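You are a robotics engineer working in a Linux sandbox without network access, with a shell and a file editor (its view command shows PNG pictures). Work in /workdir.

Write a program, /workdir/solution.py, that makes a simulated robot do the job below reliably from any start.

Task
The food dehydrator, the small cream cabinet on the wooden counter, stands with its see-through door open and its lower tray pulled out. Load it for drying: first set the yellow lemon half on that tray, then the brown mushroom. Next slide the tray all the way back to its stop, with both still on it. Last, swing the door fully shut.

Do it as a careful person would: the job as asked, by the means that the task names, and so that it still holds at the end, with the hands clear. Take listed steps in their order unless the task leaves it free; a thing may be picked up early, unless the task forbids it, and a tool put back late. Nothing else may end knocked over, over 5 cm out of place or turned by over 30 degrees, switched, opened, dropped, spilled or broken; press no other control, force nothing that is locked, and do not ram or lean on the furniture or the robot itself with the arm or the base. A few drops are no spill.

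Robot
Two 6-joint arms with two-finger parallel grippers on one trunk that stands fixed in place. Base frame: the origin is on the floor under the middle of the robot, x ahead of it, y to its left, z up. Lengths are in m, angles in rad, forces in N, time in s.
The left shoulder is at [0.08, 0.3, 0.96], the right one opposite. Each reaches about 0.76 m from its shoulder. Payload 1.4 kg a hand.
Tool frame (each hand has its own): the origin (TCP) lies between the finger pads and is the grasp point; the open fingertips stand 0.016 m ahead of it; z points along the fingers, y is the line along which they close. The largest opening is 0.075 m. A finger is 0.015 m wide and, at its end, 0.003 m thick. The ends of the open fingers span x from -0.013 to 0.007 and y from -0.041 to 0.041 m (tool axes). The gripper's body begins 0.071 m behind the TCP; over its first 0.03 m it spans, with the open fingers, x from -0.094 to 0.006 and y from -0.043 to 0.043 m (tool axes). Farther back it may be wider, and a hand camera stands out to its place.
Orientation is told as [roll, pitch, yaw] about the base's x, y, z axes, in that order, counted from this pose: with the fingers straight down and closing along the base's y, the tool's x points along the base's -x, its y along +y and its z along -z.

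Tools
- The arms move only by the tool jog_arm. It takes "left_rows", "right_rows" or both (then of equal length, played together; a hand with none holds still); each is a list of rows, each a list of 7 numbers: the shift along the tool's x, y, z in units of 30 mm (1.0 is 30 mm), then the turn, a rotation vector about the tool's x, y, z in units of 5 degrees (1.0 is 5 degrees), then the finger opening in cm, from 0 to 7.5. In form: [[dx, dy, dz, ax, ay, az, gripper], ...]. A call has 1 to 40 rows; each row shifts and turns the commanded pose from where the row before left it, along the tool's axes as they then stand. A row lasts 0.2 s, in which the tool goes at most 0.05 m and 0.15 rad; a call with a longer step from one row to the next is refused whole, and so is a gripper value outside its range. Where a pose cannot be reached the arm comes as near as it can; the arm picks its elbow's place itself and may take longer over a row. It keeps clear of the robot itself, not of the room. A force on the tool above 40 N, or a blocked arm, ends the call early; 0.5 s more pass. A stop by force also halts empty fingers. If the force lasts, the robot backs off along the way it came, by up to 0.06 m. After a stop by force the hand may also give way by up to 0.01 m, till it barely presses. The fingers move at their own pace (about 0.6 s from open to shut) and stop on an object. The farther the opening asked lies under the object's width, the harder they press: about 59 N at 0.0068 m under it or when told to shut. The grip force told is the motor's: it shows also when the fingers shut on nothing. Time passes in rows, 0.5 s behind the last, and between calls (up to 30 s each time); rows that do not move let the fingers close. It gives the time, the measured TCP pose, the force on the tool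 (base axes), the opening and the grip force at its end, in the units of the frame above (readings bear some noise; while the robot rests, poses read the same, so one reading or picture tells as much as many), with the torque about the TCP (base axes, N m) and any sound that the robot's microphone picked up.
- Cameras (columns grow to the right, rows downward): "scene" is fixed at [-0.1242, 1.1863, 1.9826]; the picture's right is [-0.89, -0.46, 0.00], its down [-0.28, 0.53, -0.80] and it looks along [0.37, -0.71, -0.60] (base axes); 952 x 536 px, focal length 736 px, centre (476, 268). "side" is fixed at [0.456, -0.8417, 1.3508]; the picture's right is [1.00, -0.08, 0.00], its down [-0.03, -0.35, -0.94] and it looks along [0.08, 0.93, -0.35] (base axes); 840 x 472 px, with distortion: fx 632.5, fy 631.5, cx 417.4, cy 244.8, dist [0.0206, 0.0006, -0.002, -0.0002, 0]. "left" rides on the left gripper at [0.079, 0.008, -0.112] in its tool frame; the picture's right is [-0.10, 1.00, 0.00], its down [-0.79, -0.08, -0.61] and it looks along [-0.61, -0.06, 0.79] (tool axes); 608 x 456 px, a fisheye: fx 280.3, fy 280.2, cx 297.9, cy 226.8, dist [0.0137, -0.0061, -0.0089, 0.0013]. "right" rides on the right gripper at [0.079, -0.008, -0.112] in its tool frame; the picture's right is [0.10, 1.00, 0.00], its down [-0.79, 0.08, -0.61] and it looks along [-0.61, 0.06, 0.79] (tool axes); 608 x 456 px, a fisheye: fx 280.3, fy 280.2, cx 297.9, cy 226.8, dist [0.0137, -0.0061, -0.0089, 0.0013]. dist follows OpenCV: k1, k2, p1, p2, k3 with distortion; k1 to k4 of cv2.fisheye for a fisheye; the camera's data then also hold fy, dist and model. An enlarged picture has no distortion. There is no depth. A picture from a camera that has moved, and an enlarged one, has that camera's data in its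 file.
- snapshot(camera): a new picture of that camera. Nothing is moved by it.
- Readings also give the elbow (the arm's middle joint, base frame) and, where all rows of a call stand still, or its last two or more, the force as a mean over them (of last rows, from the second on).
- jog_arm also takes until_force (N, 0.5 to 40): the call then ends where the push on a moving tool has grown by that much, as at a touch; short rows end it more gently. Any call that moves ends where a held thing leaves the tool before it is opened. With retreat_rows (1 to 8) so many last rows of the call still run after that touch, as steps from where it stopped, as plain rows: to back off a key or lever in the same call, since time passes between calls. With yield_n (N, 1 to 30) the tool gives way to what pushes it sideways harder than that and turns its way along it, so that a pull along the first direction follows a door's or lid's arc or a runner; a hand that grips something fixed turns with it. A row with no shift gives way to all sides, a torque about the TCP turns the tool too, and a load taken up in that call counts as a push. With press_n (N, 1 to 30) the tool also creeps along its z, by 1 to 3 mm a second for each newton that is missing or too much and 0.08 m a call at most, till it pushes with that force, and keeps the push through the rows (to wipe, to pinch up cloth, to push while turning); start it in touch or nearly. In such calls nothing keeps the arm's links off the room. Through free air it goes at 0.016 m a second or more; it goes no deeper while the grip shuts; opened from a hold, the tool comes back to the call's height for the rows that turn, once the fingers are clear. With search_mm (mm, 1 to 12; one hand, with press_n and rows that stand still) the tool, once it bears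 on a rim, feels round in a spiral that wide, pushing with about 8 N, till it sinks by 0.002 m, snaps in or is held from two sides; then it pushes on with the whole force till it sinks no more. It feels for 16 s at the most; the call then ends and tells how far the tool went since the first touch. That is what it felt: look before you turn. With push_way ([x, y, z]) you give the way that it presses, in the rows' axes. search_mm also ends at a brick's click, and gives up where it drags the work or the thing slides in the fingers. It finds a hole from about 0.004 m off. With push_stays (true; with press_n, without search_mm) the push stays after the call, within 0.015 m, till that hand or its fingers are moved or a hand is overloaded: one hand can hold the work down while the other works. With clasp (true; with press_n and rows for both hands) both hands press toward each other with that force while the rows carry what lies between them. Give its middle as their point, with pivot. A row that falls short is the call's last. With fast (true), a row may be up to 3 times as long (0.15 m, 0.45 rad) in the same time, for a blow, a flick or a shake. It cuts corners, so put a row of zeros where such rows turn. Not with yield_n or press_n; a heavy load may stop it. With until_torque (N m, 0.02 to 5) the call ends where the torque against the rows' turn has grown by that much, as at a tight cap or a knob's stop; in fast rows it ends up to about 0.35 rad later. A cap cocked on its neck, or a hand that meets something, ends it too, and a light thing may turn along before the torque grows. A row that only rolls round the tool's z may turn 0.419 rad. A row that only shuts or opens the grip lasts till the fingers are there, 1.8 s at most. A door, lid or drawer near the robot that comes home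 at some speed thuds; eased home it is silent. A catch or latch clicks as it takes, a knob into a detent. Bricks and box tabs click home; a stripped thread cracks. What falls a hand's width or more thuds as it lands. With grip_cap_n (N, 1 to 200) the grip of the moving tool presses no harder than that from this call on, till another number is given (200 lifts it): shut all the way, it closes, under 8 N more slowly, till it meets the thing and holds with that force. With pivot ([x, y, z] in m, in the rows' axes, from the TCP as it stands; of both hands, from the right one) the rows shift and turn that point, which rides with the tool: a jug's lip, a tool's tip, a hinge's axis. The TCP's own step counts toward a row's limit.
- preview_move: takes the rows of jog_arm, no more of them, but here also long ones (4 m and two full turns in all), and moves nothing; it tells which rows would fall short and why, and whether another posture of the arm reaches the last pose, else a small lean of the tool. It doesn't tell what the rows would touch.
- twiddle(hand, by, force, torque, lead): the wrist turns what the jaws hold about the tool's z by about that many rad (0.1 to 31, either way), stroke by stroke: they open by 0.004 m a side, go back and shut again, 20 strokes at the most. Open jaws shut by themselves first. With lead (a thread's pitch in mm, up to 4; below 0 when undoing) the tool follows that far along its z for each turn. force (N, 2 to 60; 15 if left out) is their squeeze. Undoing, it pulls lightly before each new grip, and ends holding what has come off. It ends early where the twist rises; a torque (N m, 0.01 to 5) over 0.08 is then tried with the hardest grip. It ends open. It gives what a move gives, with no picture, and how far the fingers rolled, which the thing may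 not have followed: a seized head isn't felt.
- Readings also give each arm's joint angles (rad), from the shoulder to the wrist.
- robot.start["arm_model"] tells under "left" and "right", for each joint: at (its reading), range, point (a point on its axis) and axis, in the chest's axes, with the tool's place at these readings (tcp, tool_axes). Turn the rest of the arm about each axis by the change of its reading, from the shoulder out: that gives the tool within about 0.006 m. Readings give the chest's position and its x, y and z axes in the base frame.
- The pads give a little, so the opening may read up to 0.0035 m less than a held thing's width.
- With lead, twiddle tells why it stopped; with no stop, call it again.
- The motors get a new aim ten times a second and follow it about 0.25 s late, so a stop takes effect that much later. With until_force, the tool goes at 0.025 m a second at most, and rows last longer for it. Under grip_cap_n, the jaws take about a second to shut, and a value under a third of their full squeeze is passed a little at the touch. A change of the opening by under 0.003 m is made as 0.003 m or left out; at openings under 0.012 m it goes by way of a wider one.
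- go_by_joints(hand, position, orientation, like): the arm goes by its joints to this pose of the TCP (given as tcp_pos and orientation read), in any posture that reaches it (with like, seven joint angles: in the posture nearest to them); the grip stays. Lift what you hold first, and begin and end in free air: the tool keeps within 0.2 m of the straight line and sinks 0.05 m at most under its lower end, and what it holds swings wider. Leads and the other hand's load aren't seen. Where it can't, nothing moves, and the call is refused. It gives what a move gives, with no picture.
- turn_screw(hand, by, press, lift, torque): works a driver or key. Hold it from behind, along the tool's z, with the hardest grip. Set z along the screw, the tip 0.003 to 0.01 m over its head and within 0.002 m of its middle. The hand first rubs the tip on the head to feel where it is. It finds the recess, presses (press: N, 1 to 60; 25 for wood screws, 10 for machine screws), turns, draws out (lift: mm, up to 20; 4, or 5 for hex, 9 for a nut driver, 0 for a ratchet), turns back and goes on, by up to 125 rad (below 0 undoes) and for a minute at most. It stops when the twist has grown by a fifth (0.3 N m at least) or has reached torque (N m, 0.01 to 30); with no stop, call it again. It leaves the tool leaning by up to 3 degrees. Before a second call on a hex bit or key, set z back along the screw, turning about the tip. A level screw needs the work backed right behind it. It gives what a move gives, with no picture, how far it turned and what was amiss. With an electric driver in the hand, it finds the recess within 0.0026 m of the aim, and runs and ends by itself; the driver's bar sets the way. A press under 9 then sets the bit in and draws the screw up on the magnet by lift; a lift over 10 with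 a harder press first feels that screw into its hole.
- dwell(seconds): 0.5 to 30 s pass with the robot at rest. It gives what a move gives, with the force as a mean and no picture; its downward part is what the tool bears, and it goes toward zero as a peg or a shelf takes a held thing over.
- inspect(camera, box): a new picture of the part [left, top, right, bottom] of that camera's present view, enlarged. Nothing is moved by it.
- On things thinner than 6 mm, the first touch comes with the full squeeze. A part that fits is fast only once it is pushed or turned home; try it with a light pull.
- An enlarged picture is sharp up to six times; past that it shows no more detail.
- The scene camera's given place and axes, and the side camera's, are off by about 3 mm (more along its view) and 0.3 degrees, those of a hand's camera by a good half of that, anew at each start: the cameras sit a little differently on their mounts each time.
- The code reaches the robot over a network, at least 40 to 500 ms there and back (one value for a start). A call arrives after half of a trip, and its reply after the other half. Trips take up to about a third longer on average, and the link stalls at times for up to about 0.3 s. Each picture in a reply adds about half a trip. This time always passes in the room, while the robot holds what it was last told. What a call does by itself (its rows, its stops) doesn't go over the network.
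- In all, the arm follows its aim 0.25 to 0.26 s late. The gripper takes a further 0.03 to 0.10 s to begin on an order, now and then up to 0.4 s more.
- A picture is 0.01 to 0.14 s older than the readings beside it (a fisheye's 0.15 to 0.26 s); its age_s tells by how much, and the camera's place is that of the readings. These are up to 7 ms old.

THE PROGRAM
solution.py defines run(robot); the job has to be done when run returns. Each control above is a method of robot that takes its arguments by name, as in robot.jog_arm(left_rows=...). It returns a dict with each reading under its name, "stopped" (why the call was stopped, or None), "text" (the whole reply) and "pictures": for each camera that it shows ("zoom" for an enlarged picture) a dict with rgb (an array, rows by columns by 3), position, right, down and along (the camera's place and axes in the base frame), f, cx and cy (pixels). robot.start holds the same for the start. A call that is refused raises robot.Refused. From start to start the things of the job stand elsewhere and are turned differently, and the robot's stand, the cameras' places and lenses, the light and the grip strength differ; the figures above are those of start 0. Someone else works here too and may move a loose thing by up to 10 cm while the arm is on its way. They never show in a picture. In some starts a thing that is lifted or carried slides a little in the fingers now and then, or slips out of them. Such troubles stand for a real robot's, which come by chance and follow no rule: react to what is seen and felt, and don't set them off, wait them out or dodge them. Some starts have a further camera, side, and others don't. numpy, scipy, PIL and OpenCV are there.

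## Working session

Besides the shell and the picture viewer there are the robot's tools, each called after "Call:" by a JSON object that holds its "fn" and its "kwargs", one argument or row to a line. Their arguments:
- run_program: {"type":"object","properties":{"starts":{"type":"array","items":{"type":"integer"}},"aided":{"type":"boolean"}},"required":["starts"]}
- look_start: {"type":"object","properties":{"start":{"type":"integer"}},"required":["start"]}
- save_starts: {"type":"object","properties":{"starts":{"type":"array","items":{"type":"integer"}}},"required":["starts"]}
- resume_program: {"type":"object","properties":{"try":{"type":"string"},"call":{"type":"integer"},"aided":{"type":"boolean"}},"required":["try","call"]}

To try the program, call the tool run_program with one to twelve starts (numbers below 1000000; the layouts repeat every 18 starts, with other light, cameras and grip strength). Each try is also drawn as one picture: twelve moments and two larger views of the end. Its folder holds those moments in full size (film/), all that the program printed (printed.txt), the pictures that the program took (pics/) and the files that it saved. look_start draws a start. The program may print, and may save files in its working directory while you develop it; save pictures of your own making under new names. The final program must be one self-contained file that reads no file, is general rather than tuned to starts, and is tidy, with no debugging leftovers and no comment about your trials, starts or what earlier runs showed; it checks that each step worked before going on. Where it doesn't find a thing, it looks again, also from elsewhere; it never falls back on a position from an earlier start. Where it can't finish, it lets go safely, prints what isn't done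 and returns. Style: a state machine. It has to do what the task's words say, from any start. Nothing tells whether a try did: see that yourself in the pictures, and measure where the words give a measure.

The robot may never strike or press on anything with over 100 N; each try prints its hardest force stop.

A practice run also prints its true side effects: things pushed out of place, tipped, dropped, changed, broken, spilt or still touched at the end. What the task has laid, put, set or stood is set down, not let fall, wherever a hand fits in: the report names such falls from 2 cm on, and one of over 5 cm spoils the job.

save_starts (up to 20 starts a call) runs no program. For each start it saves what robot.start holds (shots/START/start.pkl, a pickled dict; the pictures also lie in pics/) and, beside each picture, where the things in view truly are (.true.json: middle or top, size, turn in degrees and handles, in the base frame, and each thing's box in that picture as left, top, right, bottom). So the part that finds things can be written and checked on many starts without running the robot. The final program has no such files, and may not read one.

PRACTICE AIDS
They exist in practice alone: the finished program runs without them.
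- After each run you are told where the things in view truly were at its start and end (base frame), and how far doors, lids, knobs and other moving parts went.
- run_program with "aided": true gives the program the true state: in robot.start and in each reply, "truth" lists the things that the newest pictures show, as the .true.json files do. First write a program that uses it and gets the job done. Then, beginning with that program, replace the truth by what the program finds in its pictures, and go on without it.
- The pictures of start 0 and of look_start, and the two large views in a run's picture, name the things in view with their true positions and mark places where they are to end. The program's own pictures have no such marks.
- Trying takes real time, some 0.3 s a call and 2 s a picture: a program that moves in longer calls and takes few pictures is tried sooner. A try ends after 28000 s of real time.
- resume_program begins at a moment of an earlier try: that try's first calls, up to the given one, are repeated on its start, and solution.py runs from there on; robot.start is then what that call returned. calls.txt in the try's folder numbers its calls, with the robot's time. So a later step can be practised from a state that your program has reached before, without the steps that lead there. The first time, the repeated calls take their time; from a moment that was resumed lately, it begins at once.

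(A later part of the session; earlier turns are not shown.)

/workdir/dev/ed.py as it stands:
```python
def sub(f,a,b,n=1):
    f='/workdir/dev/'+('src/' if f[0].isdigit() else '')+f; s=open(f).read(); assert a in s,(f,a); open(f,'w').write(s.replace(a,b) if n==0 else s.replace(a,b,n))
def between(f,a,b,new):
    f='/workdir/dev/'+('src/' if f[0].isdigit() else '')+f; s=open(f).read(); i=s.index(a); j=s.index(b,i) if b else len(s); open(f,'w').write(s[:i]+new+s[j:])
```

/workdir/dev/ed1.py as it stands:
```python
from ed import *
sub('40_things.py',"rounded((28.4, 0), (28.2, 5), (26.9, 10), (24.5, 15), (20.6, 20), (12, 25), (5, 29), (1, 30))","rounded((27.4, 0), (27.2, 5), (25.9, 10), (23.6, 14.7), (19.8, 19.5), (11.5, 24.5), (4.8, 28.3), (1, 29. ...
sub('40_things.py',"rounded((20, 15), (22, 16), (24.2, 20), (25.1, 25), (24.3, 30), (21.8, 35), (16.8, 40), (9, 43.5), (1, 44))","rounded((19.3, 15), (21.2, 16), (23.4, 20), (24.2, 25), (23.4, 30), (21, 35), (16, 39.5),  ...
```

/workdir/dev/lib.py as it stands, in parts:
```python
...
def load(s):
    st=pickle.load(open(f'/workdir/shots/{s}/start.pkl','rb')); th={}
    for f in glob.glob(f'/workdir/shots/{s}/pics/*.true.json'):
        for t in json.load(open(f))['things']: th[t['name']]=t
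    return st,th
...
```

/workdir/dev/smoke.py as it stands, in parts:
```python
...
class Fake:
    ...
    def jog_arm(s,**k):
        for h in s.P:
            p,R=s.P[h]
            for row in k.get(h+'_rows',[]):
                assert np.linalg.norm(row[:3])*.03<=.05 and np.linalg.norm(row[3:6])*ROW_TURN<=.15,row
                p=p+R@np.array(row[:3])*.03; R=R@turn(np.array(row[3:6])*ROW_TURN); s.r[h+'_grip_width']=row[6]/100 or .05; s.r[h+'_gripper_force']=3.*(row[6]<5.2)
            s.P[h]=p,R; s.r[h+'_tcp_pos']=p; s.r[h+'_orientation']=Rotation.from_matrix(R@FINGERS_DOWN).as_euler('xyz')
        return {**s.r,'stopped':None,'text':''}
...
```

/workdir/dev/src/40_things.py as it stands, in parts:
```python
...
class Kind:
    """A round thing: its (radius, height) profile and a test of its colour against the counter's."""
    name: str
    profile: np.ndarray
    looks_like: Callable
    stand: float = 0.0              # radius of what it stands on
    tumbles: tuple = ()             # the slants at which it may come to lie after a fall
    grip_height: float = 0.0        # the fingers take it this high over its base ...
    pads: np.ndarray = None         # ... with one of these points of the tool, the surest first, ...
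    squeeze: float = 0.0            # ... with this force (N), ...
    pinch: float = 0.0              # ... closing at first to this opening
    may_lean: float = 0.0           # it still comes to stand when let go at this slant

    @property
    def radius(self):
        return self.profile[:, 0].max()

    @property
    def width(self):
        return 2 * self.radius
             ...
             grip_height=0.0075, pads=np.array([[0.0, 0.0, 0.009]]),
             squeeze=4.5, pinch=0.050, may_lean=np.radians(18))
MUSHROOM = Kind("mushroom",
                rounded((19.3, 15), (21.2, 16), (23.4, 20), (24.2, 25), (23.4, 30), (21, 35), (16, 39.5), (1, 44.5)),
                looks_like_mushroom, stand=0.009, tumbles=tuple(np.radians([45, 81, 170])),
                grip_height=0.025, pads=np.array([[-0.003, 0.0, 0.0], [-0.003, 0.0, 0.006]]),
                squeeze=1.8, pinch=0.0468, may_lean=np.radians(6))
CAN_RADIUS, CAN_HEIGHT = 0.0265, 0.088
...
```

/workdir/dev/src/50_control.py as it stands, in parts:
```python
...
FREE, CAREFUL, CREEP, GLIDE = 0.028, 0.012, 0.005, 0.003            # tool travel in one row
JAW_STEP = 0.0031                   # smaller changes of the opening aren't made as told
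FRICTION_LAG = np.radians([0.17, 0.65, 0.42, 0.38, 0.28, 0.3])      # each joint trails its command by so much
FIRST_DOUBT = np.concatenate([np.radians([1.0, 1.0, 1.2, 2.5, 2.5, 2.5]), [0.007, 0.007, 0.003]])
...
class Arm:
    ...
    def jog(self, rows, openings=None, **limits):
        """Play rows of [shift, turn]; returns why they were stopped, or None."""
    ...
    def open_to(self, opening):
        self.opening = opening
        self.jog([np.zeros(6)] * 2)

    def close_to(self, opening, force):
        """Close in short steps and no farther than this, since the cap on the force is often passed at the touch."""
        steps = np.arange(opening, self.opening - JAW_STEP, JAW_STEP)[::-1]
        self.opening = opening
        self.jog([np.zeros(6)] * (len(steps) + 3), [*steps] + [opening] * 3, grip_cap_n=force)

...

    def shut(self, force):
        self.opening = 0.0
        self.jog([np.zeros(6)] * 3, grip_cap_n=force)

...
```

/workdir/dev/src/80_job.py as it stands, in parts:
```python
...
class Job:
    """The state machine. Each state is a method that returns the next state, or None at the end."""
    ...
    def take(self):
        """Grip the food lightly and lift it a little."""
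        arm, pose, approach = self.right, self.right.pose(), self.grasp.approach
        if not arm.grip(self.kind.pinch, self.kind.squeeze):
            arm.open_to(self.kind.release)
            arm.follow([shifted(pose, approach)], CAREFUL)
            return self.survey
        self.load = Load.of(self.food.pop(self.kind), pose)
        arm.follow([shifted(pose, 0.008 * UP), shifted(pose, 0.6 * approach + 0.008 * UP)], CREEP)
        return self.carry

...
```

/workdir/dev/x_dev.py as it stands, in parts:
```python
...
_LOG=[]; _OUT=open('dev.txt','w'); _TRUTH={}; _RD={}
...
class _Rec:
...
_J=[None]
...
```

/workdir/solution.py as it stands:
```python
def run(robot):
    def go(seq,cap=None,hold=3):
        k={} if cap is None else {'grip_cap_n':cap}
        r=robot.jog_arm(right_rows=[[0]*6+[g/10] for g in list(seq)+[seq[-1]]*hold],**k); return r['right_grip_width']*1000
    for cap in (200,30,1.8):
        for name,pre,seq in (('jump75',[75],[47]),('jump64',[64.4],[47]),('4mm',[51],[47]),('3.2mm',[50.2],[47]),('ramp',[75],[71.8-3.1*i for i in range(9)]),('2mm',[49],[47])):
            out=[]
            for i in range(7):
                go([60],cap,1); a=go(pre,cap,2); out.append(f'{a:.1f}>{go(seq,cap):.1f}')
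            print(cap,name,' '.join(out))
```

```bash
cd /workdir/runs && cat 033_start145/printed.txt; for d in 027_start149 028_start145 029_start149 030_start145 031_start149 032_start145; do echo $d; cat $d/printed.txt | head -5; done; cd ../dev; python3 - <<'E'
import pickle,glob
for f in sorted(glob.glob('/workdir/runs/02[2356]_start*/log.pkl')):
    L=pickle.load(open(f,'rb')); out=[]; cur=None
    for i,(n,k,r) in enumerate(L):
        if n!='jog_arm' or 'right_rows' not in k: continue
        g=k['right_rows'][-1][6]; s=f"{r['right_grip_width']*1000:.1f}/{r['right_gripper_force']}"+('!' if r['stopped'] else '')
        if k.get('grip_cap_n') and 3<k['grip_cap_n']<6:
            cur=[f"[{g*10:.1f}] "+s]; out.append(cur); g0=g
        elif cur is not None and g==g0 and len(cur)<3 and '!' not in cur[-1]: cur.append(s)
        else: cur=None
    if out: print(f.split('/')[-2].replace('start',''),' | '.join(' '.join(c) for c in out))
E
```

```text
200 jump75 75.0>46.9 75.0>46.9 75.0>46.9 75.0>46.9 75.0>46.9 75.0>46.9 75.0>46.9
200 jump64 64.0>46.9 64.0>46.9 64.0>46.9 64.0>46.9 64.0>46.9 64.0>46.9 64.0>46.9
200 4mm 51.0>46.9 51.0>46.9 51.0>46.9 51.0>46.9 51.0>46.9 51.0>46.9 51.0>46.9
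200 3.2mm 49.9>46.9 49.9>46.9 49.9>46.9 49.9>46.9 49.9>46.9 49.9>46.9 49.9>46.9
200 ramp 75.0>46.9 75.0>46.9 75.0>46.9 75.0>46.9 75.0>47.3 75.0>47.3 75.0>46.9
200 2mm 49.0>46.0 49.0>46.0 49.0>46.0 49.0>46.0 49.0>46.0 49.0>46.0 49.0>46.0
30 jump75 75.0>46.9 75.0>46.9 75.0>46.9 75.0>46.9 75.0>46.9 75.0>46.9 75.0>46.9
30 jump64 64.0>46.0 64.0>46.0 64.0>47.3 64.2>46.0 64.0>46.0 64.0>46.0 64.0>46.0
30 4mm 51.2>47.1 51.2>47.1 51.2>47.1 51.2>47.1 51.2>47.1 51.2>47.1 51.2>47.1
30 3.2mm 50.1>47.1 50.1>47.1 50.1>47.1 50.1>47.1 50.1>47.1 50.1>47.1 50.1>47.1
30 ramp 75.0>46.9 75.0>46.9 75.0>46.9 75.0>47.3 75.0>47.3 75.0>47.3 75.0>46.9
30 2mm 49.9>46.9 49.9>46.9 49.9>46.9 49.9>46.9 49.9>46.9 49.9>46.9 49.9>46.9
1.8 jump75 75.0>46.9 75.0>45.0 75.0>46.9 75.0>46.9 75.0>45.0 75.0>45.0 75.0>46.9
1.8 jump64 64.0>46.0 64.0>45.0 64.0>45.0 64.0>46.0 64.0>46.0 64.0>46.0 64.0>46.0
1.8 4mm 49.9>46.9 51.0>46.9 49.9>46.0 49.9>46.0 51.0>46.9 49.9>46.0 49.9>46.0
1.8 3.2mm 49.9>46.0 48.0>47.5 49.9>46.0 49.9>46.0 49.9>46.0 49.9>46.0 49.9>46.9
1.8 ramp 75.0>45.0 75.0>46.9 75.0>46.9 75.0>45.0 75.0>45.0 75.0>45.0 75.0>45.0
1.8 2mm 46.9>46.8 46.8>46.8 46.8>46.8 47.9>47.9 46.8>46.8 46.8>46.8 46.8>46.8
027_start149
0.0452 6.0
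028_start145
0.045 6.9
029_start149
0.0446 0.0
030_start145
0.0449 0.1
031_start149
46.2/3.9 44.9/0.1>42.6/0.1>40.6/0.1>37.6/0.1>34.7/0.0>31.7/0.2>30.7/0.0 45.5/0.1>44.6/0.1>43.6/0.0>42.6/0.1>39.6/0.1>37.6/0.1>36.6/0.1 47.5/0.0>45.5/0.0>42.6/0.0>39.6/0.0>38.6/0.0>37.6/0.0>34.7/0.1 46.5/0.0>44.6/0.1>41.6/0.0>40.6/0.2>37.6/0.1>36.6/0.0>33.7/0.1 47.9/0.2>45.9/0.1>44.9/0.1>41.9/0.1>39.9/0.0>37.0/0.0>34.0/0.1 46.9/0.1>45.9/0.1>42.9/0.1>39.9/0.0>37.0/0.0>36.0/0.0>33.0/0.0 46.9/0.0>43.9/0.1>40.9/0.1>39.9/0.0>38.9/0.1>36.0/0.1>35.0/0.1 45.9/0.0>42.9/0.0>39.9/0.2>37.0/0.0>34.0/0.1>31.0/0.1>28.1/0.1 46.9/0.0>44.6/0.1>43.6/0.0>41.6/0.1>39.6/0.1>38.6/0.1>36.6/0.0 46.5/0.0>43.6/0.0>41.6/0.0>40.6/0.0>37.6/0.0>34.7/0.0>31.7/0.1 46.5/0.0>43.6/0.0>42.6/0.0>41.6/0.1>38.6/0.0>35.6/0.1>32.7/0.0 45.5/0.0>42.6/0.1>39.6/0.0>36.6/0.0>33.7/0.0>32.3/0.0>29.4/0.1 47.5/0.1>46.5/0.0>45.5/0.0>44.6/0.1>43.6/0.0>40.6/0.0>38.6/0.0 46.5/0.1>43.6/0.1>40.6/0.0>39.6/0.0>37.6/0.1>35.6/0.1>34.7/0.0 47.5/0.1>46.5/0.1>43.6/0.1>40.6/0.0>39.6/0.1>37.6/0.2>35.6/0.1 45.5/0.2>42.6/0.0>40.6/0.2>37.6/0.1>36.6/0.1>33.7/0.0>32.3/0.1 47.9/0.1>46.9/0.1>45.9/0.1>44.9/0.0>43.9/0.1>42.9/0.1>40.9/0.1 45.9/0.1>44.9/0.1>42.9/0.1>39.9/0.0>37.0/0.1>34.0/0.0>31.0/0.1 44.9/0.0>41.6/0.0>38.6/0.1>37.6/0.0>36.6/0.1>35.6/0.1>34.7/0.0 45.5/0.1>43.6/0.0>42.6/0.0>41.6/0.0>40.6/0.1>37.6/0.2>36.6/0.1 44.6/0.0>41.6/0.0>40.6/0.2>37.6/0.0>34.7/0.1>31.7/0.0>30.7/0.1 45.5/0.0>44.6/0.1>43.6/0.0>41.6/0.0>38.6/0.1>36.6/0.1>35.6/0.1 46.5/0.1>45.5/0.0>43.6/0.0>40.6/0.0>37.6/0.0>35.6/0.0>34.7/0.0
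032_start145
46.2/3.7 45.7/4.6>45.9/5.6>46.0/0.1>45.1/0.1>42.1/4.3 45.1/0.1>41.3/7.1>43.7/1.2 46.6/0.1>45.6/0.0>43.0/2.5 46.0/0.1>43.3/1.7 45.0/0.0>43.5/0.1>40.6/0.5>39.1/3.0 46.0/0.1>45.1/0.0>42.1/0.0>39.4/2.6 45.0/0.0>43.0/0.1>42.0/0.1>39.4/2.1 46.4/0.0>43.3/0.0>41.4/0.2>37.6/7.4>41.3/0.0>39.4/2.2 46.5/0.0>45.4/0.1>44.5/0.1>43.5/0.1>40.6/0.7>39.9/1.4 45.9/0.1>44.9/0.0>41.8/0.0>38.5/4.2 46.6/0.1>45.6/0.0>44.5/0.0>41.5/0.0>38.5/4.3 45.4/0.0>44.5/0.0>43.5/0.2>42.4/0.1>41.5/0.1>39.8/1.7 44.9/0.1>43.8/0.1>40.8/0.1>38.5/4.3 46.6/0.1>43.7/0.1>42.6/0.0>39.9/1.0 46.9/0.3>43.9/0.0>42.9/0.0>40.0/0.8>39.4/2.6 45.4/0.1>44.5/0.0>43.5/0.0>42.4/0.0>41.5/0.1>38.4/4.9>39.8/1.6 46.6/0.0>45.7/0.0>44.7/0.1>43.7/0.1>42.8/0.2>41.7/0.0>39.1/3.1 46.2/0.1>43.2/0.1>41.3/0.0>37.6/7.4>40.9/0.1>38.5/4.4>39.9/1.6 46.9/0.1>45.9/0.0>42.9/0.1>41.8/0.1>40.0/1.1 45.1/0.2>44.1/0.0>43.0/0.1>42.1/0.1>41.1/0.0>40.0/0.1>39.1/0.0 45.0/0.1>43.9/0.1>43.0/0.0>40.0/0.0>37.0/1.0 45.1/0.0>44.2/0.0>43.2/0.1>42.1/0.1>41.3/0.0>40.2/0.0>38.2/0.2 45.0/0.0>43.0/0.0>40.9/0.1>37.9/0.2>34.7/8.8>35.5/4.8>38.5/0.1
022_108 [50.3] 54.2/5.8 54.2/5.2 54.2/5.1
022_109 [50.3] 54.5/6.3 54.5/6.1 54.2/4.8
022_110 [50.3] 54.9/4.2 54.9/4.3 54.9/4.6
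022_111 [50.3] 54.7/3.2 54.7/3.2 54.7/2.8
022_112 [50.3] 54.8/4.2 54.8/3.8 54.8/4.0
022_113 [50.3] 54.6/8.3 54.6/8.3 54.6/8.4
022_114 [50.3] 54.7/8.0 54.7/7.7 54.7/7.6
022_115 [50.3] 54.6/3.7 54.6/3.9 54.6/3.9
022_116 [50.3] 54.6/6.4 54.6/5.9 54.6/6.1
023_109 [50.0] 54.2/6.0 54.5/6.0 54.2/5.7
023_113 [50.0] 54.2/5.6 54.2/5.5 48.3/0.0! | [50.0] 54.9/3.7 54.9/3.6 53.9/4.1
023_117 [50.0] 54.4/4.0 54.4/4.7 54.4/5.0
023_118 [50.0] 55.0/4.9 55.0/4.8 55.0/5.6
023_120 [50.0] 54.3/5.8 54.3/6.1 54.3/5.3
023_121 [50.0] 54.4/5.3 54.4/5.2 54.4/5.1
023_122 [50.0] 54.6/3.8 54.6/3.9 54.6/3.5
023_123 [50.0] 54.9/3.9 54.9/5.0 54.9/4.1
023_124 [50.0] 54.0/8.7 54.0/8.3 54.0/8.6
023_125 [50.0] 54.8/4.0 54.8/4.8 54.8/3.8
025_126 [50.0] 53.8/8.5 55.0/3.8 55.0/3.5
025_127 [50.0] 54.2/6.3 54.2/5.7 54.2/5.6
025_128 [50.0] 55.1/3.9 55.1/4.4 55.1/4.6
025_131 [50.0] 54.8/4.5 54.8/4.1 54.8/4.2
025_133 [50.0] 55.1/4.8 55.1/4.8 55.1/4.4
025_134 [50.0] 53.5/6.1 53.5/7.1 53.5/7.1
025_135 [50.0] 55.3/3.3 50.4/0.1! | [50.0] 54.2/6.8 54.2/7.9 54.2/7.9
025_137 [50.0] 53.9/3.6 53.9/4.3 53.9/4.3
025_143 [50.0] 54.4/6.2 54.4/5.8 54.4/5.7
026_144 [50.0] 54.8/3.8 54.8/4.2 54.8/4.8
026_145 [50.0] 53.7/4.0 53.7/4.3 53.7/3.7
026_147 [50.0] 55.0/4.9 55.0/4.7 55.0/5.0
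026_148 [50.0] 54.7/6.6 54.5/6.3 48.8/0.0! | [50.0] 54.2/6.0 54.2/6.0 54.2/5.8
026_149 [50.0] 54.1/4.9 54.1/5.5 54.1/5.2
026_152 [50.0] 54.0/5.0 54.0/4.8 54.0/5.5
026_155 [50.0] 54.0/4.5 50.9/0.0! | [50.0] 54.3/4.6 54.3/4.5 54.3/4.5
026_159 [50.0] 54.9/5.2 55.1/4.8 55.1/5.2
026_160 [50.0] 54.2/5.4 48.6/0.1! | [50.0] 53.8/4.7 53.8/5.0 53.8/4.7
```

```bash
cd /workdir/dev && python3 - <<'E'
from ed import *
between('50_control.py','    def close_to(','    def shut(','''    def close_to(self, opening, cap):
        """Close in short steps and no farther than this, since a cap on the force is often passed at the touch."""
        steps = np.arange(opening, self.opening - JAW_STEP, JAW_STEP)[::-1]
        self.opening = opening
        self.jog([np.zeros(6)] * (len(steps) + 3), [*steps] + [opening] * 3, grip_cap_n=cap)

    def grip(self, opening, cap):
        """Close to this opening, then on little by little till the fingers hold; returns whether they do."""
        for narrower in np.arange(0, 0.006, 0.0014):
            if narrower:
                self.open_to(self.opening + JAW_STEP)
            self.close_to(opening - narrower, cap)
            if self.squeeze > LEAST_SQUEEZE:
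                return True
        return False

''')
sub('50_control.py','''FRICTION_LAG =''','''LEAST_SQUEEZE = 1.1                 # a grip of so many newtons carries the food
FRICTION_LAG =''')
sub('40_things.py','''    squeeze: float = 0.0            # ... with this force (N), ...
    pinch: float = 0.0              # ... closing at first to this opening
''','''    pinch: float = 0.0              # ... closing to this opening, ...
    cap: float = 200.0              # ... with at most this force (N); with no cap they keep to the opening best
''')
sub('40_things.py','squeeze=4.5, pinch=0.050,','pinch=0.050, cap=4.5,')
sub('40_things.py','squeeze=1.8, pinch=0.0468,','pinch=0.0472,')
sub('80_job.py','self.kind.squeeze','self.kind.cap',0)
E
cat > x_grip.py <<'E'


# ---- dev: repeated grips where the hand stands
def run(robot):
    rec=_Rec(robot); job=Job(rec); _J[0]=job; arm=job.right; out=[]
    for i in range(12):
        arm.open_to(0.075 if i%2 else 0.0644); arm.jog([np.zeros(6)]*2)
        n=len(_LOG); ok=arm.grip(MUSHROOM.pinch,MUSHROOM.cap)
        out.append('>'.join(f"{r['right_grip_width']*1000:.1f}/{r['right_gripper_force']}" for _,k,r in _LOG[n:] if k.get('grip_cap_n')))
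    arm.open_to(0.075); print(' '.join(out))
E
./mk.sh x_dev.py x_grip.py
```

```text
built
```

Call:
{"fn": "resume_program", "kwargs": {
  "try": "026_start145",
  "call": 46
}}

```text
start 145: the program ran to its end; ended at 281 s after 99 calls; force stops 0; side effects: mushroom broken; picture: runs/034_start145/film.png
truly, at the start (base frame, m): lemon half middle [0.698, -0.176, 0.915], turned 33.0 degrees; lower dehydrator tray mesh top [0.74, -0.02, 0.943], turned -90.0 degrees; mushroom middle [0.59, -0.198, 0.922], turned 121.0 degrees; lower dehydrator tray middle [0.737, -0.02, 0.943], slid to 0.16 (shut 0.0, open 0.17); dehydrator door middle [0.626, 0.161, 1.0], turned to 108.0 degrees (shut 0.0, open 110.0); tumble dryer start button middle [0.551, 0.365, 0.76], slid to -0.0 (shut 0.0, open 0.002); tumble dryer power button middle [0.551, 0.47, 0.76], slid to -0.0 (shut 0.0, open 0.002); empty ginger ale can middle [0.65, -0.343, 0.944], turned -90.0 degrees; empty lemonade can middle [0.66, -0.428, 0.944], turned -90.0 degrees; tumble dryer program dial middle [0.543, 0.625, 0.776], turned to 0.0 degrees (shut 0.0, open 315.0); rechargeable battery middle [0.73, -0.558, 0.907], turned -90.0 degrees
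truly, at the end (base frame, m): lemon half middle [0.673, 0.01, 0.959], turned 20.0 degrees; lower dehydrator tray mesh top [0.74, -0.02, 0.943], turned -90.0 degrees; mushroom middle [0.591, -0.196, 0.922], turned 119.0 degrees; lower dehydrator tray middle [0.737, -0.02, 0.943], slid to 0.16 (shut 0.0, open 0.17); dehydrator door middle [0.626, 0.161, 1.0], turned to 108.0 degrees (shut 0.0, open 110.0); empty ginger ale can middle [0.65, -0.343, 0.944], turned -90.0 degrees; tumble dryer start button middle [0.551, 0.365, 0.76], slid to -0.0 (shut 0.0, open 0.002); empty lemonade can middle [0.66, -0.428, 0.944], turned -90.0 degrees; tumble dryer power button middle [0.551, 0.47, 0.76], slid to -0.0 (shut 0.0, open 0.002); dehydrator dial middle [0.759, -0.11, 1.13], turned to 0.0 degrees (shut 0.0, open 180.0); tumble dryer program dial middle [0.543, 0.625, 0.776], turned to 0.0 degrees (shut 0.0, open 315.0); upper dehydrator tray middle [0.897, -0.02, 1.018], slid to 0.0 (shut 0.0, open 0.17); rechargeable battery middle [0.73, -0.558, 0.907], turned -90.0 degrees; food dehydrator middle [0.9, -0.02, 1.03], turned -90.0 degrees; rechargeable battery middle [0.742, -0.598, 0.907], turned -81.0 degrees
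truly, parts that move: lower dehydrator tray slides from 0 (shut) to 170 (open) mm: 160 at the start, 160 to 160 on the way, 160 at the end; dehydrator door turns from 0 (shut) to 110 (open) degrees: 108 at the start, 108 to 108 on the way, 108 at the end; tumble dryer start button slides from 0 (shut) to 2 (open) mm: -0 at the start, -0 to -0 on the way, -0 at the end; tumble dryer power button slides from 0 (shut) to 2 (open) mm: -0 at the start, -0 to -0 on the way, -0 at the end; tumble dryer program dial turns from 0 (shut) to 315 (open) degrees: 0 at the start, 0 to 0 on the way, 0 at the end; dehydrator dial turns from 0 (shut) to 180 (open) degrees: 0 at the start, 0 to 0 on the way, 0 at the end; upper dehydrator tray slides from 0 (shut) to 170 (open) mm: 0 at the start, 0 to 0 on the way, 0 at the end
45.7/4.8 47.1/2.3 47.3/1.6 47.3/1.3 46.9/0.1>45.9/0.0>44.9/0.0>43.2/2.1 46.9/0.0>46.0/0.0>44.1/0.6>43.0/0.1>42.0/0.0 46.9/0.0>46.0/0.0>43.9/0.0>43.0/0.1>42.0/0.0 46.9/0.0>46.0/0.1>43.9/0.1>43.0/0.0>42.0/0.1 46.9/0.1>46.0/0.0>43.9/0.1>43.0/0.1>42.0/0.1 46.9/0.0>46.0/0.0>43.9/0.1>43.0/0.1>42.0/0.0 46.9/0.1>46.0/0.0>43.9/0.1>43.0/0.0>42.0/0.0 46.9/0.2>46.0/0.0>43.9/0.0>43.0/0.0>42.0/0.1
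```

Call:
{"fn": "resume_program", "kwargs": {
  "try": "026_start149",
  "call": 34
}}

```text
start 149: the program ran to its end; ended at 245 s after 113 calls; force stops 0; side effects: mushroom broken; picture: runs/035_start149/film.png
truly, at the start (base frame, m): lemon half middle [0.616, -0.079, 0.915], turned 55.0 degrees; lower dehydrator tray mesh top [0.69, 0.13, 0.943], turned -90.0 degrees; mushroom middle [0.568, -0.248, 0.922], turned 50.0 degrees; lower dehydrator tray middle [0.687, 0.13, 0.943], slid to 0.16 (shut 0.0, open 0.17); dehydrator door middle [0.576, 0.311, 1.0], turned to 108.0 degrees (shut 0.0, open 110.0); empty ginger ale can middle [0.6, -0.335, 0.944], turned -90.0 degrees; empty lemonade can middle [0.61, -0.42, 0.944], turned -90.0 degrees; tumble dryer start button middle [0.501, 0.515, 0.76], slid to -0.0 (shut 0.0, open 0.002); rechargeable battery middle [0.68, -0.55, 0.907], turned -90.0 degrees; tumble dryer power button middle [0.501, 0.62, 0.76], slid to -0.0 (shut 0.0, open 0.002); rechargeable battery middle [0.692, -0.59, 0.907], turned -81.0 degrees; rechargeable battery middle [0.68, -0.63, 0.907], turned -72.0 degrees
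truly, at the end (base frame, m): lemon half middle [0.62, 0.118, 0.959], turned 71.0 degrees; lower dehydrator tray mesh top [0.69, 0.13, 0.943], turned -90.0 degrees; mushroom middle [0.568, -0.252, 0.922], turned 48.0 degrees; lower dehydrator tray middle [0.687, 0.13, 0.943], slid to 0.16 (shut 0.0, open 0.17); dehydrator door middle [0.576, 0.311, 1.0], turned to 108.0 degrees (shut 0.0, open 110.0); empty ginger ale can middle [0.6, -0.335, 0.944], turned -90.0 degrees; empty lemonade can middle [0.61, -0.42, 0.944], turned -90.0 degrees; tumble dryer start button middle [0.501, 0.515, 0.76], slid to -0.0 (shut 0.0, open 0.002); rechargeable battery middle [0.68, -0.55, 0.907], turned -90.0 degrees; rechargeable battery middle [0.692, -0.59, 0.907], turned -81.0 degrees; charger switch middle [0.808, -0.55, 0.927], turned to -7.0 degrees (shut -7.0, open 7.0); dehydrator dial middle [0.709, 0.04, 1.13], turned to 0.0 degrees (shut 0.0, open 180.0); battery charger middle [0.845, -0.52, 0.915], turned -90.0 degrees; tumble dryer power button middle [0.501, 0.62, 0.76], slid to -0.0 (shut 0.0, open 0.002); rechargeable battery middle [0.68, -0.63, 0.907], turned -72.0 degrees; left charger contact middle [0.882, -0.495, 0.931], slid to -0.0 (shut 0.0, open 0.007)
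truly, parts that move: lower dehydrator tray slides from 0 (shut) to 170 (open) mm: 160 at the start, 160 to 160 on the way, 160 at the end; dehydrator door turns from 0 (shut) to 110 (open) degrees: 108 at the start, 108 to 108 on the way, 108 at the end; tumble dryer start button slides from 0 (shut) to 2 (open) mm: -0 at the start, -0 to -0 on the way, -0 at the end; tumble dryer power button slides from 0 (shut) to 2 (open) mm: -0 at the start, -0 to -0 on the way, -0 at the end; charger switch turns from -7 (shut) to 7 (open) degrees: -7 at the start, -7 to -7 on the way, -7 at the end; dehydrator dial turns from 0 (shut) to 180 (open) degrees: 0 at the start, 0 to 0 on the way, 0 at the end; left charger contact slides from 0 (shut) to 7 (open) mm: -0 at the start, -0 to -0 on the way, -0 at the end
47.5/1.3 46.2/4.5 47.5/0.1>45.5/0.0>44.6/0.2>42.9/2.3 47.5/0.1>45.5/0.1>44.6/0.1>41.9/4.8 46.9/0.1>45.9/0.1>44.2/0.8>42.6/0.1>41.6/0.1 46.9/0.0>45.5/0.1>44.6/0.0>42.6/0.0>41.6/0.1 47.9/0.1>45.5/0.0>44.6/0.1>42.6/0.2>41.6/0.1 47.9/0.1>45.5/0.1>44.6/0.0>42.6/0.1>41.6/0.1 47.9/0.0>45.5/0.0>44.6/0.1>42.6/0.1>41.6/0.1 47.9/0.1>45.5/0.1>44.6/0.1>42.6/0.0>41.6/0.1 47.9/0.1>45.5/0.0>44.6/0.0>42.6/0.0>41.6/0.1 47.9/0.0>45.5/0.1>44.6/0.1>42.6/0.0>41.6/0.0
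```

```bash
cd /workdir/dev && python3 - <<'E'
from ed import *
between('50_control.py','    def close_to(','    def shut(','''    def close_to(self, opening, cap):
        self.opening = opening
        self.jog([np.zeros(6)] * 3, grip_cap_n=cap)

    def grip(self, opening, cap):
        """Close gently to this opening, then on little by little till the fingers hold; returns whether they do."""
        steps = [*np.arange(opening + JAW_STEP, self.opening - JAW_STEP, JAW_STEP)[::-1]]
        self.jog([np.zeros(6)] * len(steps), steps)
        for opening in opening - 0.001 * np.arange(6):
            self.open_to(opening + JAW_STEP)
            self.close_to(opening, cap)
            if self.squeeze > LEAST_SQUEEZE:
                return True
        return False

''')
sub('50_control.py','JAW_STEP = 0.0031 ','JAW_STEP = 0.004  ')
sub('40_things.py','pinch=0.0472,','pinch=0.047,')
E
sed -i 's/range(12)/range(30)/' x_grip.py; sed -i 's/out=\[\]$/out=[]; arm.close_to(0.075,200)/' x_grip.py
./mk.sh x_dev.py x_grip.py
```

```text
built
```

Call:
{"fn": "resume_program", "kwargs": {
  "try": "026_start145",
  "call": 46
}}

```text
start 145: the program ran to its end; ended at 348 s after 154 calls; force stops 0; side effects: none; picture: runs/036_start145/film.png
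truly, at the start (base frame, m): lemon half middle [0.698, -0.176, 0.915], turned 33.0 degrees; lower dehydrator tray mesh top [0.74, -0.02, 0.943], turned -90.0 degrees; mushroom middle [0.59, -0.198, 0.922], turned 121.0 degrees; lower dehydrator tray middle [0.737, -0.02, 0.943], slid to 0.16 (shut 0.0, open 0.17); dehydrator door middle [0.626, 0.161, 1.0], turned to 108.0 degrees (shut 0.0, open 110.0); tumble dryer start button middle [0.551, 0.365, 0.76], slid to -0.0 (shut 0.0, open 0.002); tumble dryer power button middle [0.551, 0.47, 0.76], slid to -0.0 (shut 0.0, open 0.002); empty ginger ale can middle [0.65, -0.343, 0.944], turned -90.0 degrees; empty lemonade can middle [0.66, -0.428, 0.944], turned -90.0 degrees; tumble dryer program dial middle [0.543, 0.625, 0.776], turned to 0.0 degrees (shut 0.0, open 315.0); rechargeable battery middle [0.73, -0.558, 0.907], turned -90.0 degrees
truly, at the end (base frame, m): lemon half middle [0.673, 0.01, 0.959], turned 20.0 degrees; lower dehydrator tray mesh top [0.74, -0.02, 0.943], turned -90.0 degrees; mushroom middle [0.591, -0.196, 0.922], turned 119.0 degrees; lower dehydrator tray middle [0.737, -0.02, 0.943], slid to 0.16 (shut 0.0, open 0.17); dehydrator door middle [0.626, 0.161, 1.0], turned to 108.0 degrees (shut 0.0, open 110.0); empty ginger ale can middle [0.65, -0.343, 0.944], turned -90.0 degrees; tumble dryer start button middle [0.551, 0.365, 0.76], slid to -0.0 (shut 0.0, open 0.002); empty lemonade can middle [0.66, -0.428, 0.944], turned -90.0 degrees; tumble dryer power button middle [0.551, 0.47, 0.76], slid to -0.0 (shut 0.0, open 0.002); dehydrator dial middle [0.759, -0.11, 1.13], turned to 0.0 degrees (shut 0.0, open 180.0); tumble dryer program dial middle [0.543, 0.625, 0.776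], turned to 0.0 degrees (shut 0.0, open 315.0); upper dehydrator tray middle [0.897, -0.02, 1.018], slid to 0.0 (shut 0.0, open 0.17); rechargeable battery middle [0.73, -0.558, 0.907], turned -90.0 degrees; food dehydrator middle [0.9, -0.02, 1.03], turned -90.0 degrees; rechargeable battery middle [0.742, -0.598, 0.907], turned -81.0 degrees
truly, parts that move: lower dehydrator tray slides from 0 (shut) to 170 (open) mm: 160 at the start, 160 to 160 on the way, 160 at the end; dehydrator door turns from 0 (shut) to 110 (open) degrees: 108 at the start, 108 to 108 on the way, 108 at the end; tumble dryer start button slides from 0 (shut) to 2 (open) mm: -0 at the start, -0 to -0 on the way, -0 at the end; tumble dryer power button slides from 0 (shut) to 2 (open) mm: -0 at the start, -0 to -0 on the way, -0 at the end; tumble dryer program dial turns from 0 (shut) to 315 (open) degrees: 0 at the start, 0 to 0 on the way, 0 at the end; dehydrator dial turns from 0 (shut) to 180 (open) degrees: 0 at the start, 0 to 0 on the way, 0 at the end; upper dehydrator tray slides from 0 (shut) to 170 (open) mm: 0 at the start, 0 to 0 on the way, 0 at the end
46.9/2.0 47.3/1.5 45.6/4.6 45.7/4.9 47.1/1.9 47.3/1.3 45.6/5.3 46.9/2.2 47.3/1.6 47.3/1.3 45.7/4.6 47.1/1.6 47.3/1.4 47.3/1.3 45.7/4.4 46.9/2.2 47.3/1.8 47.3/1.7 45.7/4.8 46.9/1.6 47.3/1.2 47.3/1.7 45.7/5.2 47.1/1.6 47.3/1.3 47.3/1.3 45.7/5.2 47.1/2.0 47.3/1.1>45.6/5.0 46.9/2.7
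```

Call:
{"fn": "resume_program", "kwargs": {
  "try": "026_start149",
  "call": 34
}}

```text
start 149: the program ran to its end; ended at 273 s after 152 calls; force stops 0; side effects: none; picture: runs/037_start149/film.png
truly, at the start (base frame, m): lemon half middle [0.616, -0.079, 0.915], turned 55.0 degrees; lower dehydrator tray mesh top [0.69, 0.13, 0.943], turned -90.0 degrees; mushroom middle [0.568, -0.248, 0.922], turned 50.0 degrees; lower dehydrator tray middle [0.687, 0.13, 0.943], slid to 0.16 (shut 0.0, open 0.17); dehydrator door middle [0.576, 0.311, 1.0], turned to 108.0 degrees (shut 0.0, open 110.0); empty ginger ale can middle [0.6, -0.335, 0.944], turned -90.0 degrees; empty lemonade can middle [0.61, -0.42, 0.944], turned -90.0 degrees; tumble dryer start button middle [0.501, 0.515, 0.76], slid to -0.0 (shut 0.0, open 0.002); rechargeable battery middle [0.68, -0.55, 0.907], turned -90.0 degrees; tumble dryer power button middle [0.501, 0.62, 0.76], slid to -0.0 (shut 0.0, open 0.002); rechargeable battery middle [0.692, -0.59, 0.907], turned -81.0 degrees; rechargeable battery middle [0.68, -0.63, 0.907], turned -72.0 degrees
truly, at the end (base frame, m): lemon half middle [0.62, 0.118, 0.959], turned 71.0 degrees; lower dehydrator tray mesh top [0.69, 0.13, 0.943], turned -90.0 degrees; mushroom middle [0.568, -0.252, 0.922], turned 48.0 degrees; lower dehydrator tray middle [0.687, 0.13, 0.943], slid to 0.16 (shut 0.0, open 0.17); dehydrator door middle [0.576, 0.311, 1.0], turned to 108.0 degrees (shut 0.0, open 110.0); empty ginger ale can middle [0.6, -0.335, 0.944], turned -90.0 degrees; empty lemonade can middle [0.61, -0.42, 0.944], turned -90.0 degrees; tumble dryer start button middle [0.501, 0.515, 0.76],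 slid to -0.0 (shut 0.0, open 0.002); rechargeable battery middle [0.68, -0.55, 0.907], turned -90.0 degrees; rechargeable battery middle [0.692, -0.59, 0.907], turned -81.0 degrees; charger switch middle [0.808, -0.55, 0.927], turned to -7.0 degrees (shut -7.0, open 7.0); dehydrator dial middle [0.709, 0.04, 1.13], turned to 0.0 degrees (shut 0.0, open 180.0); battery charger middle [0.845, -0.52, 0.915], turned -90.0 degrees; tumble dryer power button middle [0.501, 0.62, 0.76], slid to -0.0 (shut 0.0, open 0.002); rechargeable battery middle [0.68, -0.63, 0.907], turned -72.0 degrees; left charger contact middle [0.882, -0.495, 0.931], slid to -0.0 (shut 0.0, open 0.007)
truly, parts that move: lower dehydrator tray slides from 0 (shut) to 170 (open) mm: 160 at the start, 160 to 160 on the way, 160 at the end; dehydrator door turns from 0 (shut) to 110 (open) degrees: 108 at the start, 108 to 108 on the way, 108 at the end; tumble dryer start button slides from 0 (shut) to 2 (open) mm: -0 at the start, -0 to -0 on the way, -0 at the end; tumble dryer power button slides from 0 (shut) to 2 (open) mm: -0 at the start, -0 to -0 on the way, -0 at the end; charger switch turns from -7 (shut) to 7 (open) degrees: -7 at the start, -7 to -7 on the way, -7 at the end; dehydrator dial turns from 0 (shut) to 180 (open) degrees: 0 at the start, 0 to 0 on the way, 0 at the end; left charger contact slides from 0 (shut) to 7 (open) mm: -0 at the start, -0 to -0 on the way, -0 at the end
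47.2/1.8 47.5/1.7 46.2/5.1 47.5/2.8 46.5/4.0 47.5/2.2 46.5/3.4 47.5/2.3 46.2/3.9 46.2/4.4 45.9/4.7 47.5/2.4 46.2/4.4 47.5/2.0 46.2/4.6 47.5/2.0 46.2/4.4 47.5/2.2 46.5/4.1 47.5/2.4 46.2/4.4 47.5/2.1 46.2/4.1 47.5/2.0 46.2/5.2 47.5/2.2 46.2/4.6 47.5/1.9 46.2/4.9 47.5/2.2
```

```bash
cd /workdir/runs && ls 036_start145; head -c 1500 036_start145/calls.txt; echo; sed -n 46,80p 036_start145/calls.txt | cut -c1-260
```

```text
calls.txt
dev.txt
film
film.png
pics
printed.txt
solution.py
1 0.3 s snapshot
2 2.0 s inspect
3 7.1 s jog_arm
4 7.6 s snapshot
5 8.9 s inspect
6 16.2 s jog_arm
7 21.3 s jog_arm
8 22.8 s jog_arm
9 23.3 s snapshot
10 25.6 s jog_arm
11 27.8 s jog_arm
12 29.5 s jog_arm
13 31.3 s jog_arm
14 31.8 s snapshot
15 33.7 s jog_arm
16 35.5 s jog_arm
17 37.0 s jog_arm
18 38.8 s jog_arm
19 39.2 s snapshot
20 41.2 s jog_arm
21 42.9 s jog_arm
22 44.5 s jog_arm
23 46.1 s jog_arm
24 46.6 s snapshot
25 49.9 s jog_arm
26 53.2 s jog_arm
27 53.7 s snapshot
28 65.6 s jog_arm
29 66.9 s jog_arm
30 67.4 s snapshot
31 70.0 s jog_arm
32 71.6 s jog_arm
33 73.0 s jog_arm
34 74.6 s jog_arm
35 76.9 s jog_arm
36 82.8 s jog_arm
37 83.2 s snapshot
38 84.4 s inspect
39 92.3 s jog_arm
40 96.8 s jog_arm
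41 97.2 s snapshot
42 99.5 s jog_arm
43 101.9 s jog_arm
44 103.8 s jog_arm
45 105.5 s jog_arm
46 105.9 s snapshot
47 107.8 s jog_arm
48 109.3 s jog_arm
49 110.7 s jog_arm
50 112.5 s jog_arm
51 113.8 s jog_arm
52 115.8 s jog_arm
53 117.3 s jog_arm
54 118.7 s jog_arm
55 120.9 s jog_arm
56 122.3 s jog_arm
57 123.8 s jog_arm
58 125.5 s jog_arm
59 126.8 s jog_arm
60 128.4 s jog_arm
61 129.8 s jog_arm
62 131.8 s jog_arm
63 133.3 s jog_arm
64 134.8 s jog_arm
65 136.7 s jog_arm
66 138.1 s jog_arm
67 139.7 s jog_arm
68 141.2 s jog_arm
69 142.5 s jog_arm
70 144.3 s jog_arm
71 145.6 s jog_arm
72 147.0 s jog_arm
73 148.6 s jog_arm
74 150.1 s jog_arm
75 152.2 s jog_arm
76 153.6 s jog_arm
77 155.2 s jog_arm
78 156.7 s jog_arm
79 158.0 s jog_arm
80 159.8 s jog_arm
81 161.2 s jog_arm
82 163
46 105.9 s snapshot
47 107.8 s jog_arm
48 109.3 s jog_arm
49 110.7 s jog_arm
50 112.5 s jog_arm
51 113.8 s jog_arm
52 115.8 s jog_arm
53 117.3 s jog_arm
54 118.7 s jog_arm
55 120.9 s jog_arm
56 122.3 s jog_arm
57 123.8 s jog_arm
58 125.5 s jog_arm
59 126.8 s jog_arm
60 128.4 s jog_arm
61 129.8 s jog_arm
62 131.8 s jog_arm
63 133.3 s jog_arm
64 134.8 s jog_arm
65 136.7 s jog_arm
66 138.1 s jog_arm
67 139.7 s jog_arm
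68 141.2 s jog_arm
69 142.5 s jog_arm
70 144.3 s jog_arm
71 145.6 s jog_arm
72 147.0 s jog_arm
73 148.6 s jog_arm
74 150.1 s jog_arm
75 152.2 s jog_arm
76 153.6 s jog_arm
77 155.2 s jog_arm
78 156.7 s jog_arm
79 158.0 s jog_arm
80 159.8 s jog_arm
```

```bash
cd /workdir/dev && cat > x_jaw.py <<'E'
import time, random
def run(robot):
    def go(seq,cap=None):
        k={} if cap is None else {'grip_cap_n':cap}
        time.sleep(random.random()*0.1)
        r=robot.jog_arm(left_rows=[[0]*6+[g/10] for g in seq],**k); return r['left_grip_width']*1000
    for name,pre,seq,cap in (('1row51',51,[47],None),('3row51',51,[47]*3,None),('3row51cap',51,[47]*3,200),('1row50',50,[47],None),('1row53',53,[47],None),('1row56',56,[47],None),('1row64',64,[47],None),('1row75',75,[47],None)):
        out=[]
        for i in range(14):
            go([62]); a=go([pre]); out.append(f'{a:.1f}>{go(seq,cap):.1f}')
        print(name,' '.join(out))
E
cp x_jaw.py ../solution.py
```

```text
(no output)
```

Call:
{"fn": "resume_program", "kwargs": {
  "try": "026_start145",
  "call": 46
}}

```text
start 145: the program ran to its end; ended at 593 s after 336 calls; force stops 0; side effects: none; picture: runs/038_start145/film.png
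truly, at the start (base frame, m): lemon half middle [0.698, -0.176, 0.915], turned 33.0 degrees; lower dehydrator tray mesh top [0.74, -0.02, 0.943], turned -90.0 degrees; mushroom middle [0.59, -0.198, 0.922], turned 121.0 degrees; lower dehydrator tray middle [0.737, -0.02, 0.943], slid to 0.16 (shut 0.0, open 0.17); dehydrator door middle [0.626, 0.161, 1.0], turned to 108.0 degrees (shut 0.0, open 110.0); tumble dryer start button middle [0.551, 0.365, 0.76], slid to -0.0 (shut 0.0, open 0.002); tumble dryer power button middle [0.551, 0.47, 0.76], slid to -0.0 (shut 0.0, open 0.002); empty ginger ale can middle [0.65, -0.343, 0.944], turned -90.0 degrees; empty lemonade can middle [0.66, -0.428, 0.944], turned -90.0 degrees; tumble dryer program dial middle [0.543, 0.625, 0.776], turned to 0.0 degrees (shut 0.0, open 315.0); rechargeable battery middle [0.73, -0.558, 0.907], turned -90.0 degrees
truly, at the end (base frame, m): lemon half middle [0.673, 0.01, 0.959], turned 20.0 degrees; lower dehydrator tray mesh top [0.74, -0.02, 0.943], turned -90.0 degrees; mushroom middle [0.59, -0.198, 0.922], turned 121.0 degrees; lower dehydrator tray middle [0.737, -0.02, 0.943], slid to 0.16 (shut 0.0, open 0.17); dehydrator door middle [0.626, 0.161, 1.0], turned to 108.0 degrees (shut 0.0, open 110.0); empty ginger ale can middle [0.65, -0.343, 0.944], turned -90.0 degrees; tumble dryer start button middle [0.551, 0.365, 0.76], slid to -0.0 (shut 0.0, open 0.002); empty lemonade can middle [0.66, -0.428, 0.944], turned -90.0 degrees; tumble dryer power button middle [0.551, 0.47, 0.76], slid to -0.0 (shut 0.0, open 0.002); dehydrator dial middle [0.759, -0.11, 1.13], turned to 0.0 degrees (shut 0.0, open 180.0); tumble dryer program dial middle [0.543, 0.625, 0.776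], turned to 0.0 degrees (shut 0.0, open 315.0); upper dehydrator tray middle [0.897, -0.02, 1.018], slid to 0.0 (shut 0.0, open 0.17); rechargeable battery middle [0.73, -0.558, 0.907], turned -90.0 degrees; food dehydrator middle [0.9, -0.02, 1.03], turned -90.0 degrees; rechargeable battery middle [0.742, -0.598, 0.907], turned -81.0 degrees
truly, parts that move: lower dehydrator tray slides from 0 (shut) to 170 (open) mm: 160 at the start, 160 to 160 on the way, 160 at the end; dehydrator door turns from 0 (shut) to 110 (open) degrees: 108 at the start, 108 to 108 on the way, 108 at the end; tumble dryer start button slides from 0 (shut) to 2 (open) mm: -0 at the start, -0 to -0 on the way, -0 at the end; tumble dryer power button slides from 0 (shut) to 2 (open) mm: -0 at the start, -0 to -0 on the way, -0 at the end; tumble dryer program dial turns from 0 (shut) to 315 (open) degrees: 0 at the start, 0 to 0 on the way, 0 at the end; dehydrator dial turns from 0 (shut) to 180 (open) degrees: 0 at the start, 0 to 0 on the way, 0 at the end; upper dehydrator tray slides from 0 (shut) to 170 (open) mm: 0 at the start, 0 to 0 on the way, 0 at the end
1row51 51.0>46.9 51.0>46.9 51.0>46.9 51.0>46.9 51.0>46.9 51.0>46.9 51.0>46.9 51.0>46.9 51.0>46.9 51.0>46.9 51.0>46.9 51.0>46.9 51.0>46.9 51.0>46.9
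3row51 51.0>46.9 51.0>46.9 51.0>46.9 51.0>46.9 51.0>46.9 51.0>46.9 51.0>46.9 51.0>46.9 51.0>46.9 51.0>46.9 51.0>46.9 51.0>46.9 51.0>46.9 51.0>46.9
3row51cap 51.0>46.9 51.0>46.9 51.0>46.9 51.0>46.9 51.0>46.9 51.0>46.9 51.0>46.9 51.0>46.9 51.0>46.9 51.0>46.9 51.0>46.9 51.0>46.9 51.0>46.9 51.0>46.9
1row50 49.9>46.9 49.9>46.9 49.9>46.9 49.9>46.9 49.9>46.9 49.9>46.9 49.9>46.9 49.9>46.9 49.9>46.9 49.9>46.9 49.9>46.9 49.9>46.9 49.9>46.9 49.9>46.9
1row53 52.9>46.9 52.9>46.9 52.9>46.9 52.9>46.9 52.9>46.9 52.9>46.9 52.9>46.9 52.9>46.9 52.9>46.9 52.9>46.9 52.9>46.9 52.9>46.9 52.9>46.9 52.9>46.9
1row56 55.9>46.9 55.9>46.9 55.9>46.9 55.9>46.9 55.9>46.9 55.9>46.9 55.9>46.9 55.9>46.9 55.9>46.9 55.9>46.9 55.9>46.9 55.9>46.9 55.9>46.9 55.9>46.9
1row64 65.0>46.9 65.0>46.9 65.0>46.9 65.0>46.9 65.0>46.9 65.0>46.9 65.0>46.9 65.0>46.9 65.0>46.9 65.0>46.9 65.0>46.9 65.0>46.9 65.0>46.9 65.0>46.9
1row75 75.0>46.9 75.0>46.9 75.0>46.9 75.0>46.9 75.0>46.9 75.0>46.9 75.0>46.9 75.0>46.9 75.0>46.9 75.0>46.9 75.0>46.9 75.0>46.9 75.0>46.9 75.0>46.9
```

```bash
cd /workdir/dev; cat > x_jaw.py <<'E'
import time, random
def run(robot):
    def go(seq,cap=None):
        k={} if cap is None else {'grip_cap_n':cap}
        time.sleep(random.random()*0.1)
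        r=robot.jog_arm(right_rows=[[0]*6+[g/10] for g in seq],**k); return f"{r['right_grip_width']*1000:.1f}/{r['right_gripper_force']}"
    go([75],200)
    for name,pre,seq in (('1row',[52],[47]),('3row',[52],[47]*3),('ramp,1row',[60,56,52],[47]),('ramp51,3row',[59,55,51],[47]*3)):
        out=[]
        for i in range(10):
            go([64]); a=go(pre); out.append(f'{a.split("/")[0]}>{go(seq)}')
        print(name,' '.join(out))
    go([75])
E
cp x_jaw.py ../solution.py
```

```text
(no output)
```

Call:
{"fn": "resume_program", "kwargs": {
  "try": "026_start145",
  "call": 46
}}

```text
start 145: the program ran to its end; ended at 292 s after 122 calls; force stops 0; side effects: none; picture: runs/039_start145/film.png
truly, at the start (base frame, m): lemon half middle [0.698, -0.176, 0.915], turned 33.0 degrees; lower dehydrator tray mesh top [0.74, -0.02, 0.943], turned -90.0 degrees; mushroom middle [0.59, -0.198, 0.922], turned 121.0 degrees; lower dehydrator tray middle [0.737, -0.02, 0.943], slid to 0.16 (shut 0.0, open 0.17); dehydrator door middle [0.626, 0.161, 1.0], turned to 108.0 degrees (shut 0.0, open 110.0); tumble dryer start button middle [0.551, 0.365, 0.76], slid to -0.0 (shut 0.0, open 0.002); tumble dryer power button middle [0.551, 0.47, 0.76], slid to -0.0 (shut 0.0, open 0.002); empty ginger ale can middle [0.65, -0.343, 0.944], turned -90.0 degrees; empty lemonade can middle [0.66, -0.428, 0.944], turned -90.0 degrees; tumble dryer program dial middle [0.543, 0.625, 0.776], turned to 0.0 degrees (shut 0.0, open 315.0); rechargeable battery middle [0.73, -0.558, 0.907], turned -90.0 degrees
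truly, at the end (base frame, m): lemon half middle [0.673, 0.01, 0.959], turned 20.0 degrees; lower dehydrator tray mesh top [0.74, -0.02, 0.943], turned -90.0 degrees; mushroom middle [0.59, -0.195, 0.922], turned 118.0 degrees; lower dehydrator tray middle [0.737, -0.02, 0.943], slid to 0.16 (shut 0.0, open 0.17); dehydrator door middle [0.626, 0.161, 1.0], turned to 108.0 degrees (shut 0.0, open 110.0); empty ginger ale can middle [0.65, -0.343, 0.944], turned -90.0 degrees; tumble dryer start button middle [0.551, 0.365, 0.76], slid to -0.0 (shut 0.0, open 0.002); empty lemonade can middle [0.66, -0.428, 0.944], turned -90.0 degrees; tumble dryer power button middle [0.551, 0.47, 0.76], slid to -0.0 (shut 0.0, open 0.002); dehydrator dial middle [0.759, -0.11, 1.13], turned to 0.0 degrees (shut 0.0, open 180.0); tumble dryer program dial middle [0.543, 0.625, 0.776], turned to 0.0 degrees (shut 0.0, open 315.0); upper dehydrator tray middle [0.897, -0.02, 1.018], slid to 0.0 (shut 0.0, open 0.17); rechargeable battery middle [0.73, -0.558, 0.907], turned -90.0 degrees; food dehydrator middle [0.9, -0.02, 1.03], turned -90.0 degrees; rechargeable battery middle [0.742, -0.598, 0.907], turned -81.0 degrees
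truly, parts that move: lower dehydrator tray slides from 0 (shut) to 170 (open) mm: 160 at the start, 160 to 160 on the way, 160 at the end; dehydrator door turns from 0 (shut) to 110 (open) degrees: 108 at the start, 108 to 108 on the way, 108 at the end; tumble dryer start button slides from 0 (shut) to 2 (open) mm: -0 at the start, -0 to -0 on the way, -0 at the end; tumble dryer power button slides from 0 (shut) to 2 (open) mm: -0 at the start, -0 to -0 on the way, -0 at the end; tumble dryer program dial turns from 0 (shut) to 315 (open) degrees: 0 at the start, 0 to 0 on the way, 0 at the end; dehydrator dial turns from 0 (shut) to 180 (open) degrees: 0 at the start, 0 to 0 on the way, 0 at the end; upper dehydrator tray slides from 0 (shut) to 170 (open) mm: 0 at the start, 0 to 0 on the way, 0 at the end
1row 51.7>46.9/2.2 52.0>47.3/1.4 52.2>45.7/5.3 51.7>46.9/2.1 52.0>47.3/1.1 52.2>45.7/5.2 51.7>46.9/2.0 52.0>47.3/1.6 52.4>45.7/5.0 51.7>46.9/1.7
3row 52.0>47.3/1.3 52.2>45.7/5.1 51.6>46.9/2.0 52.0>47.3/1.5 52.2>45.7/4.9 51.7>46.9/1.7 52.0>47.3/1.3 52.4>45.7/4.6 51.7>47.1/1.7 52.0>47.3/1.4
ramp,1row 52.4>45.7/4.4 51.7>46.9/1.7 52.0>47.3/1.6 52.4>45.6/5.0 52.2>45.7/5.3 51.7>46.9/2.1 52.0>47.3/1.2 52.4>45.7/4.8 52.0>47.3/1.2 51.6>46.9/1.9
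ramp51,3row 50.8>47.3/2.0 51.2>45.7/5.2 50.7>46.9/1.6 51.0>47.3/1.5 51.3>45.7/6.0 50.7>46.9/1.9 51.0>47.3/1.6 51.2>45.7/4.9 50.8>47.1/1.7 51.2>47.4/1.4
```

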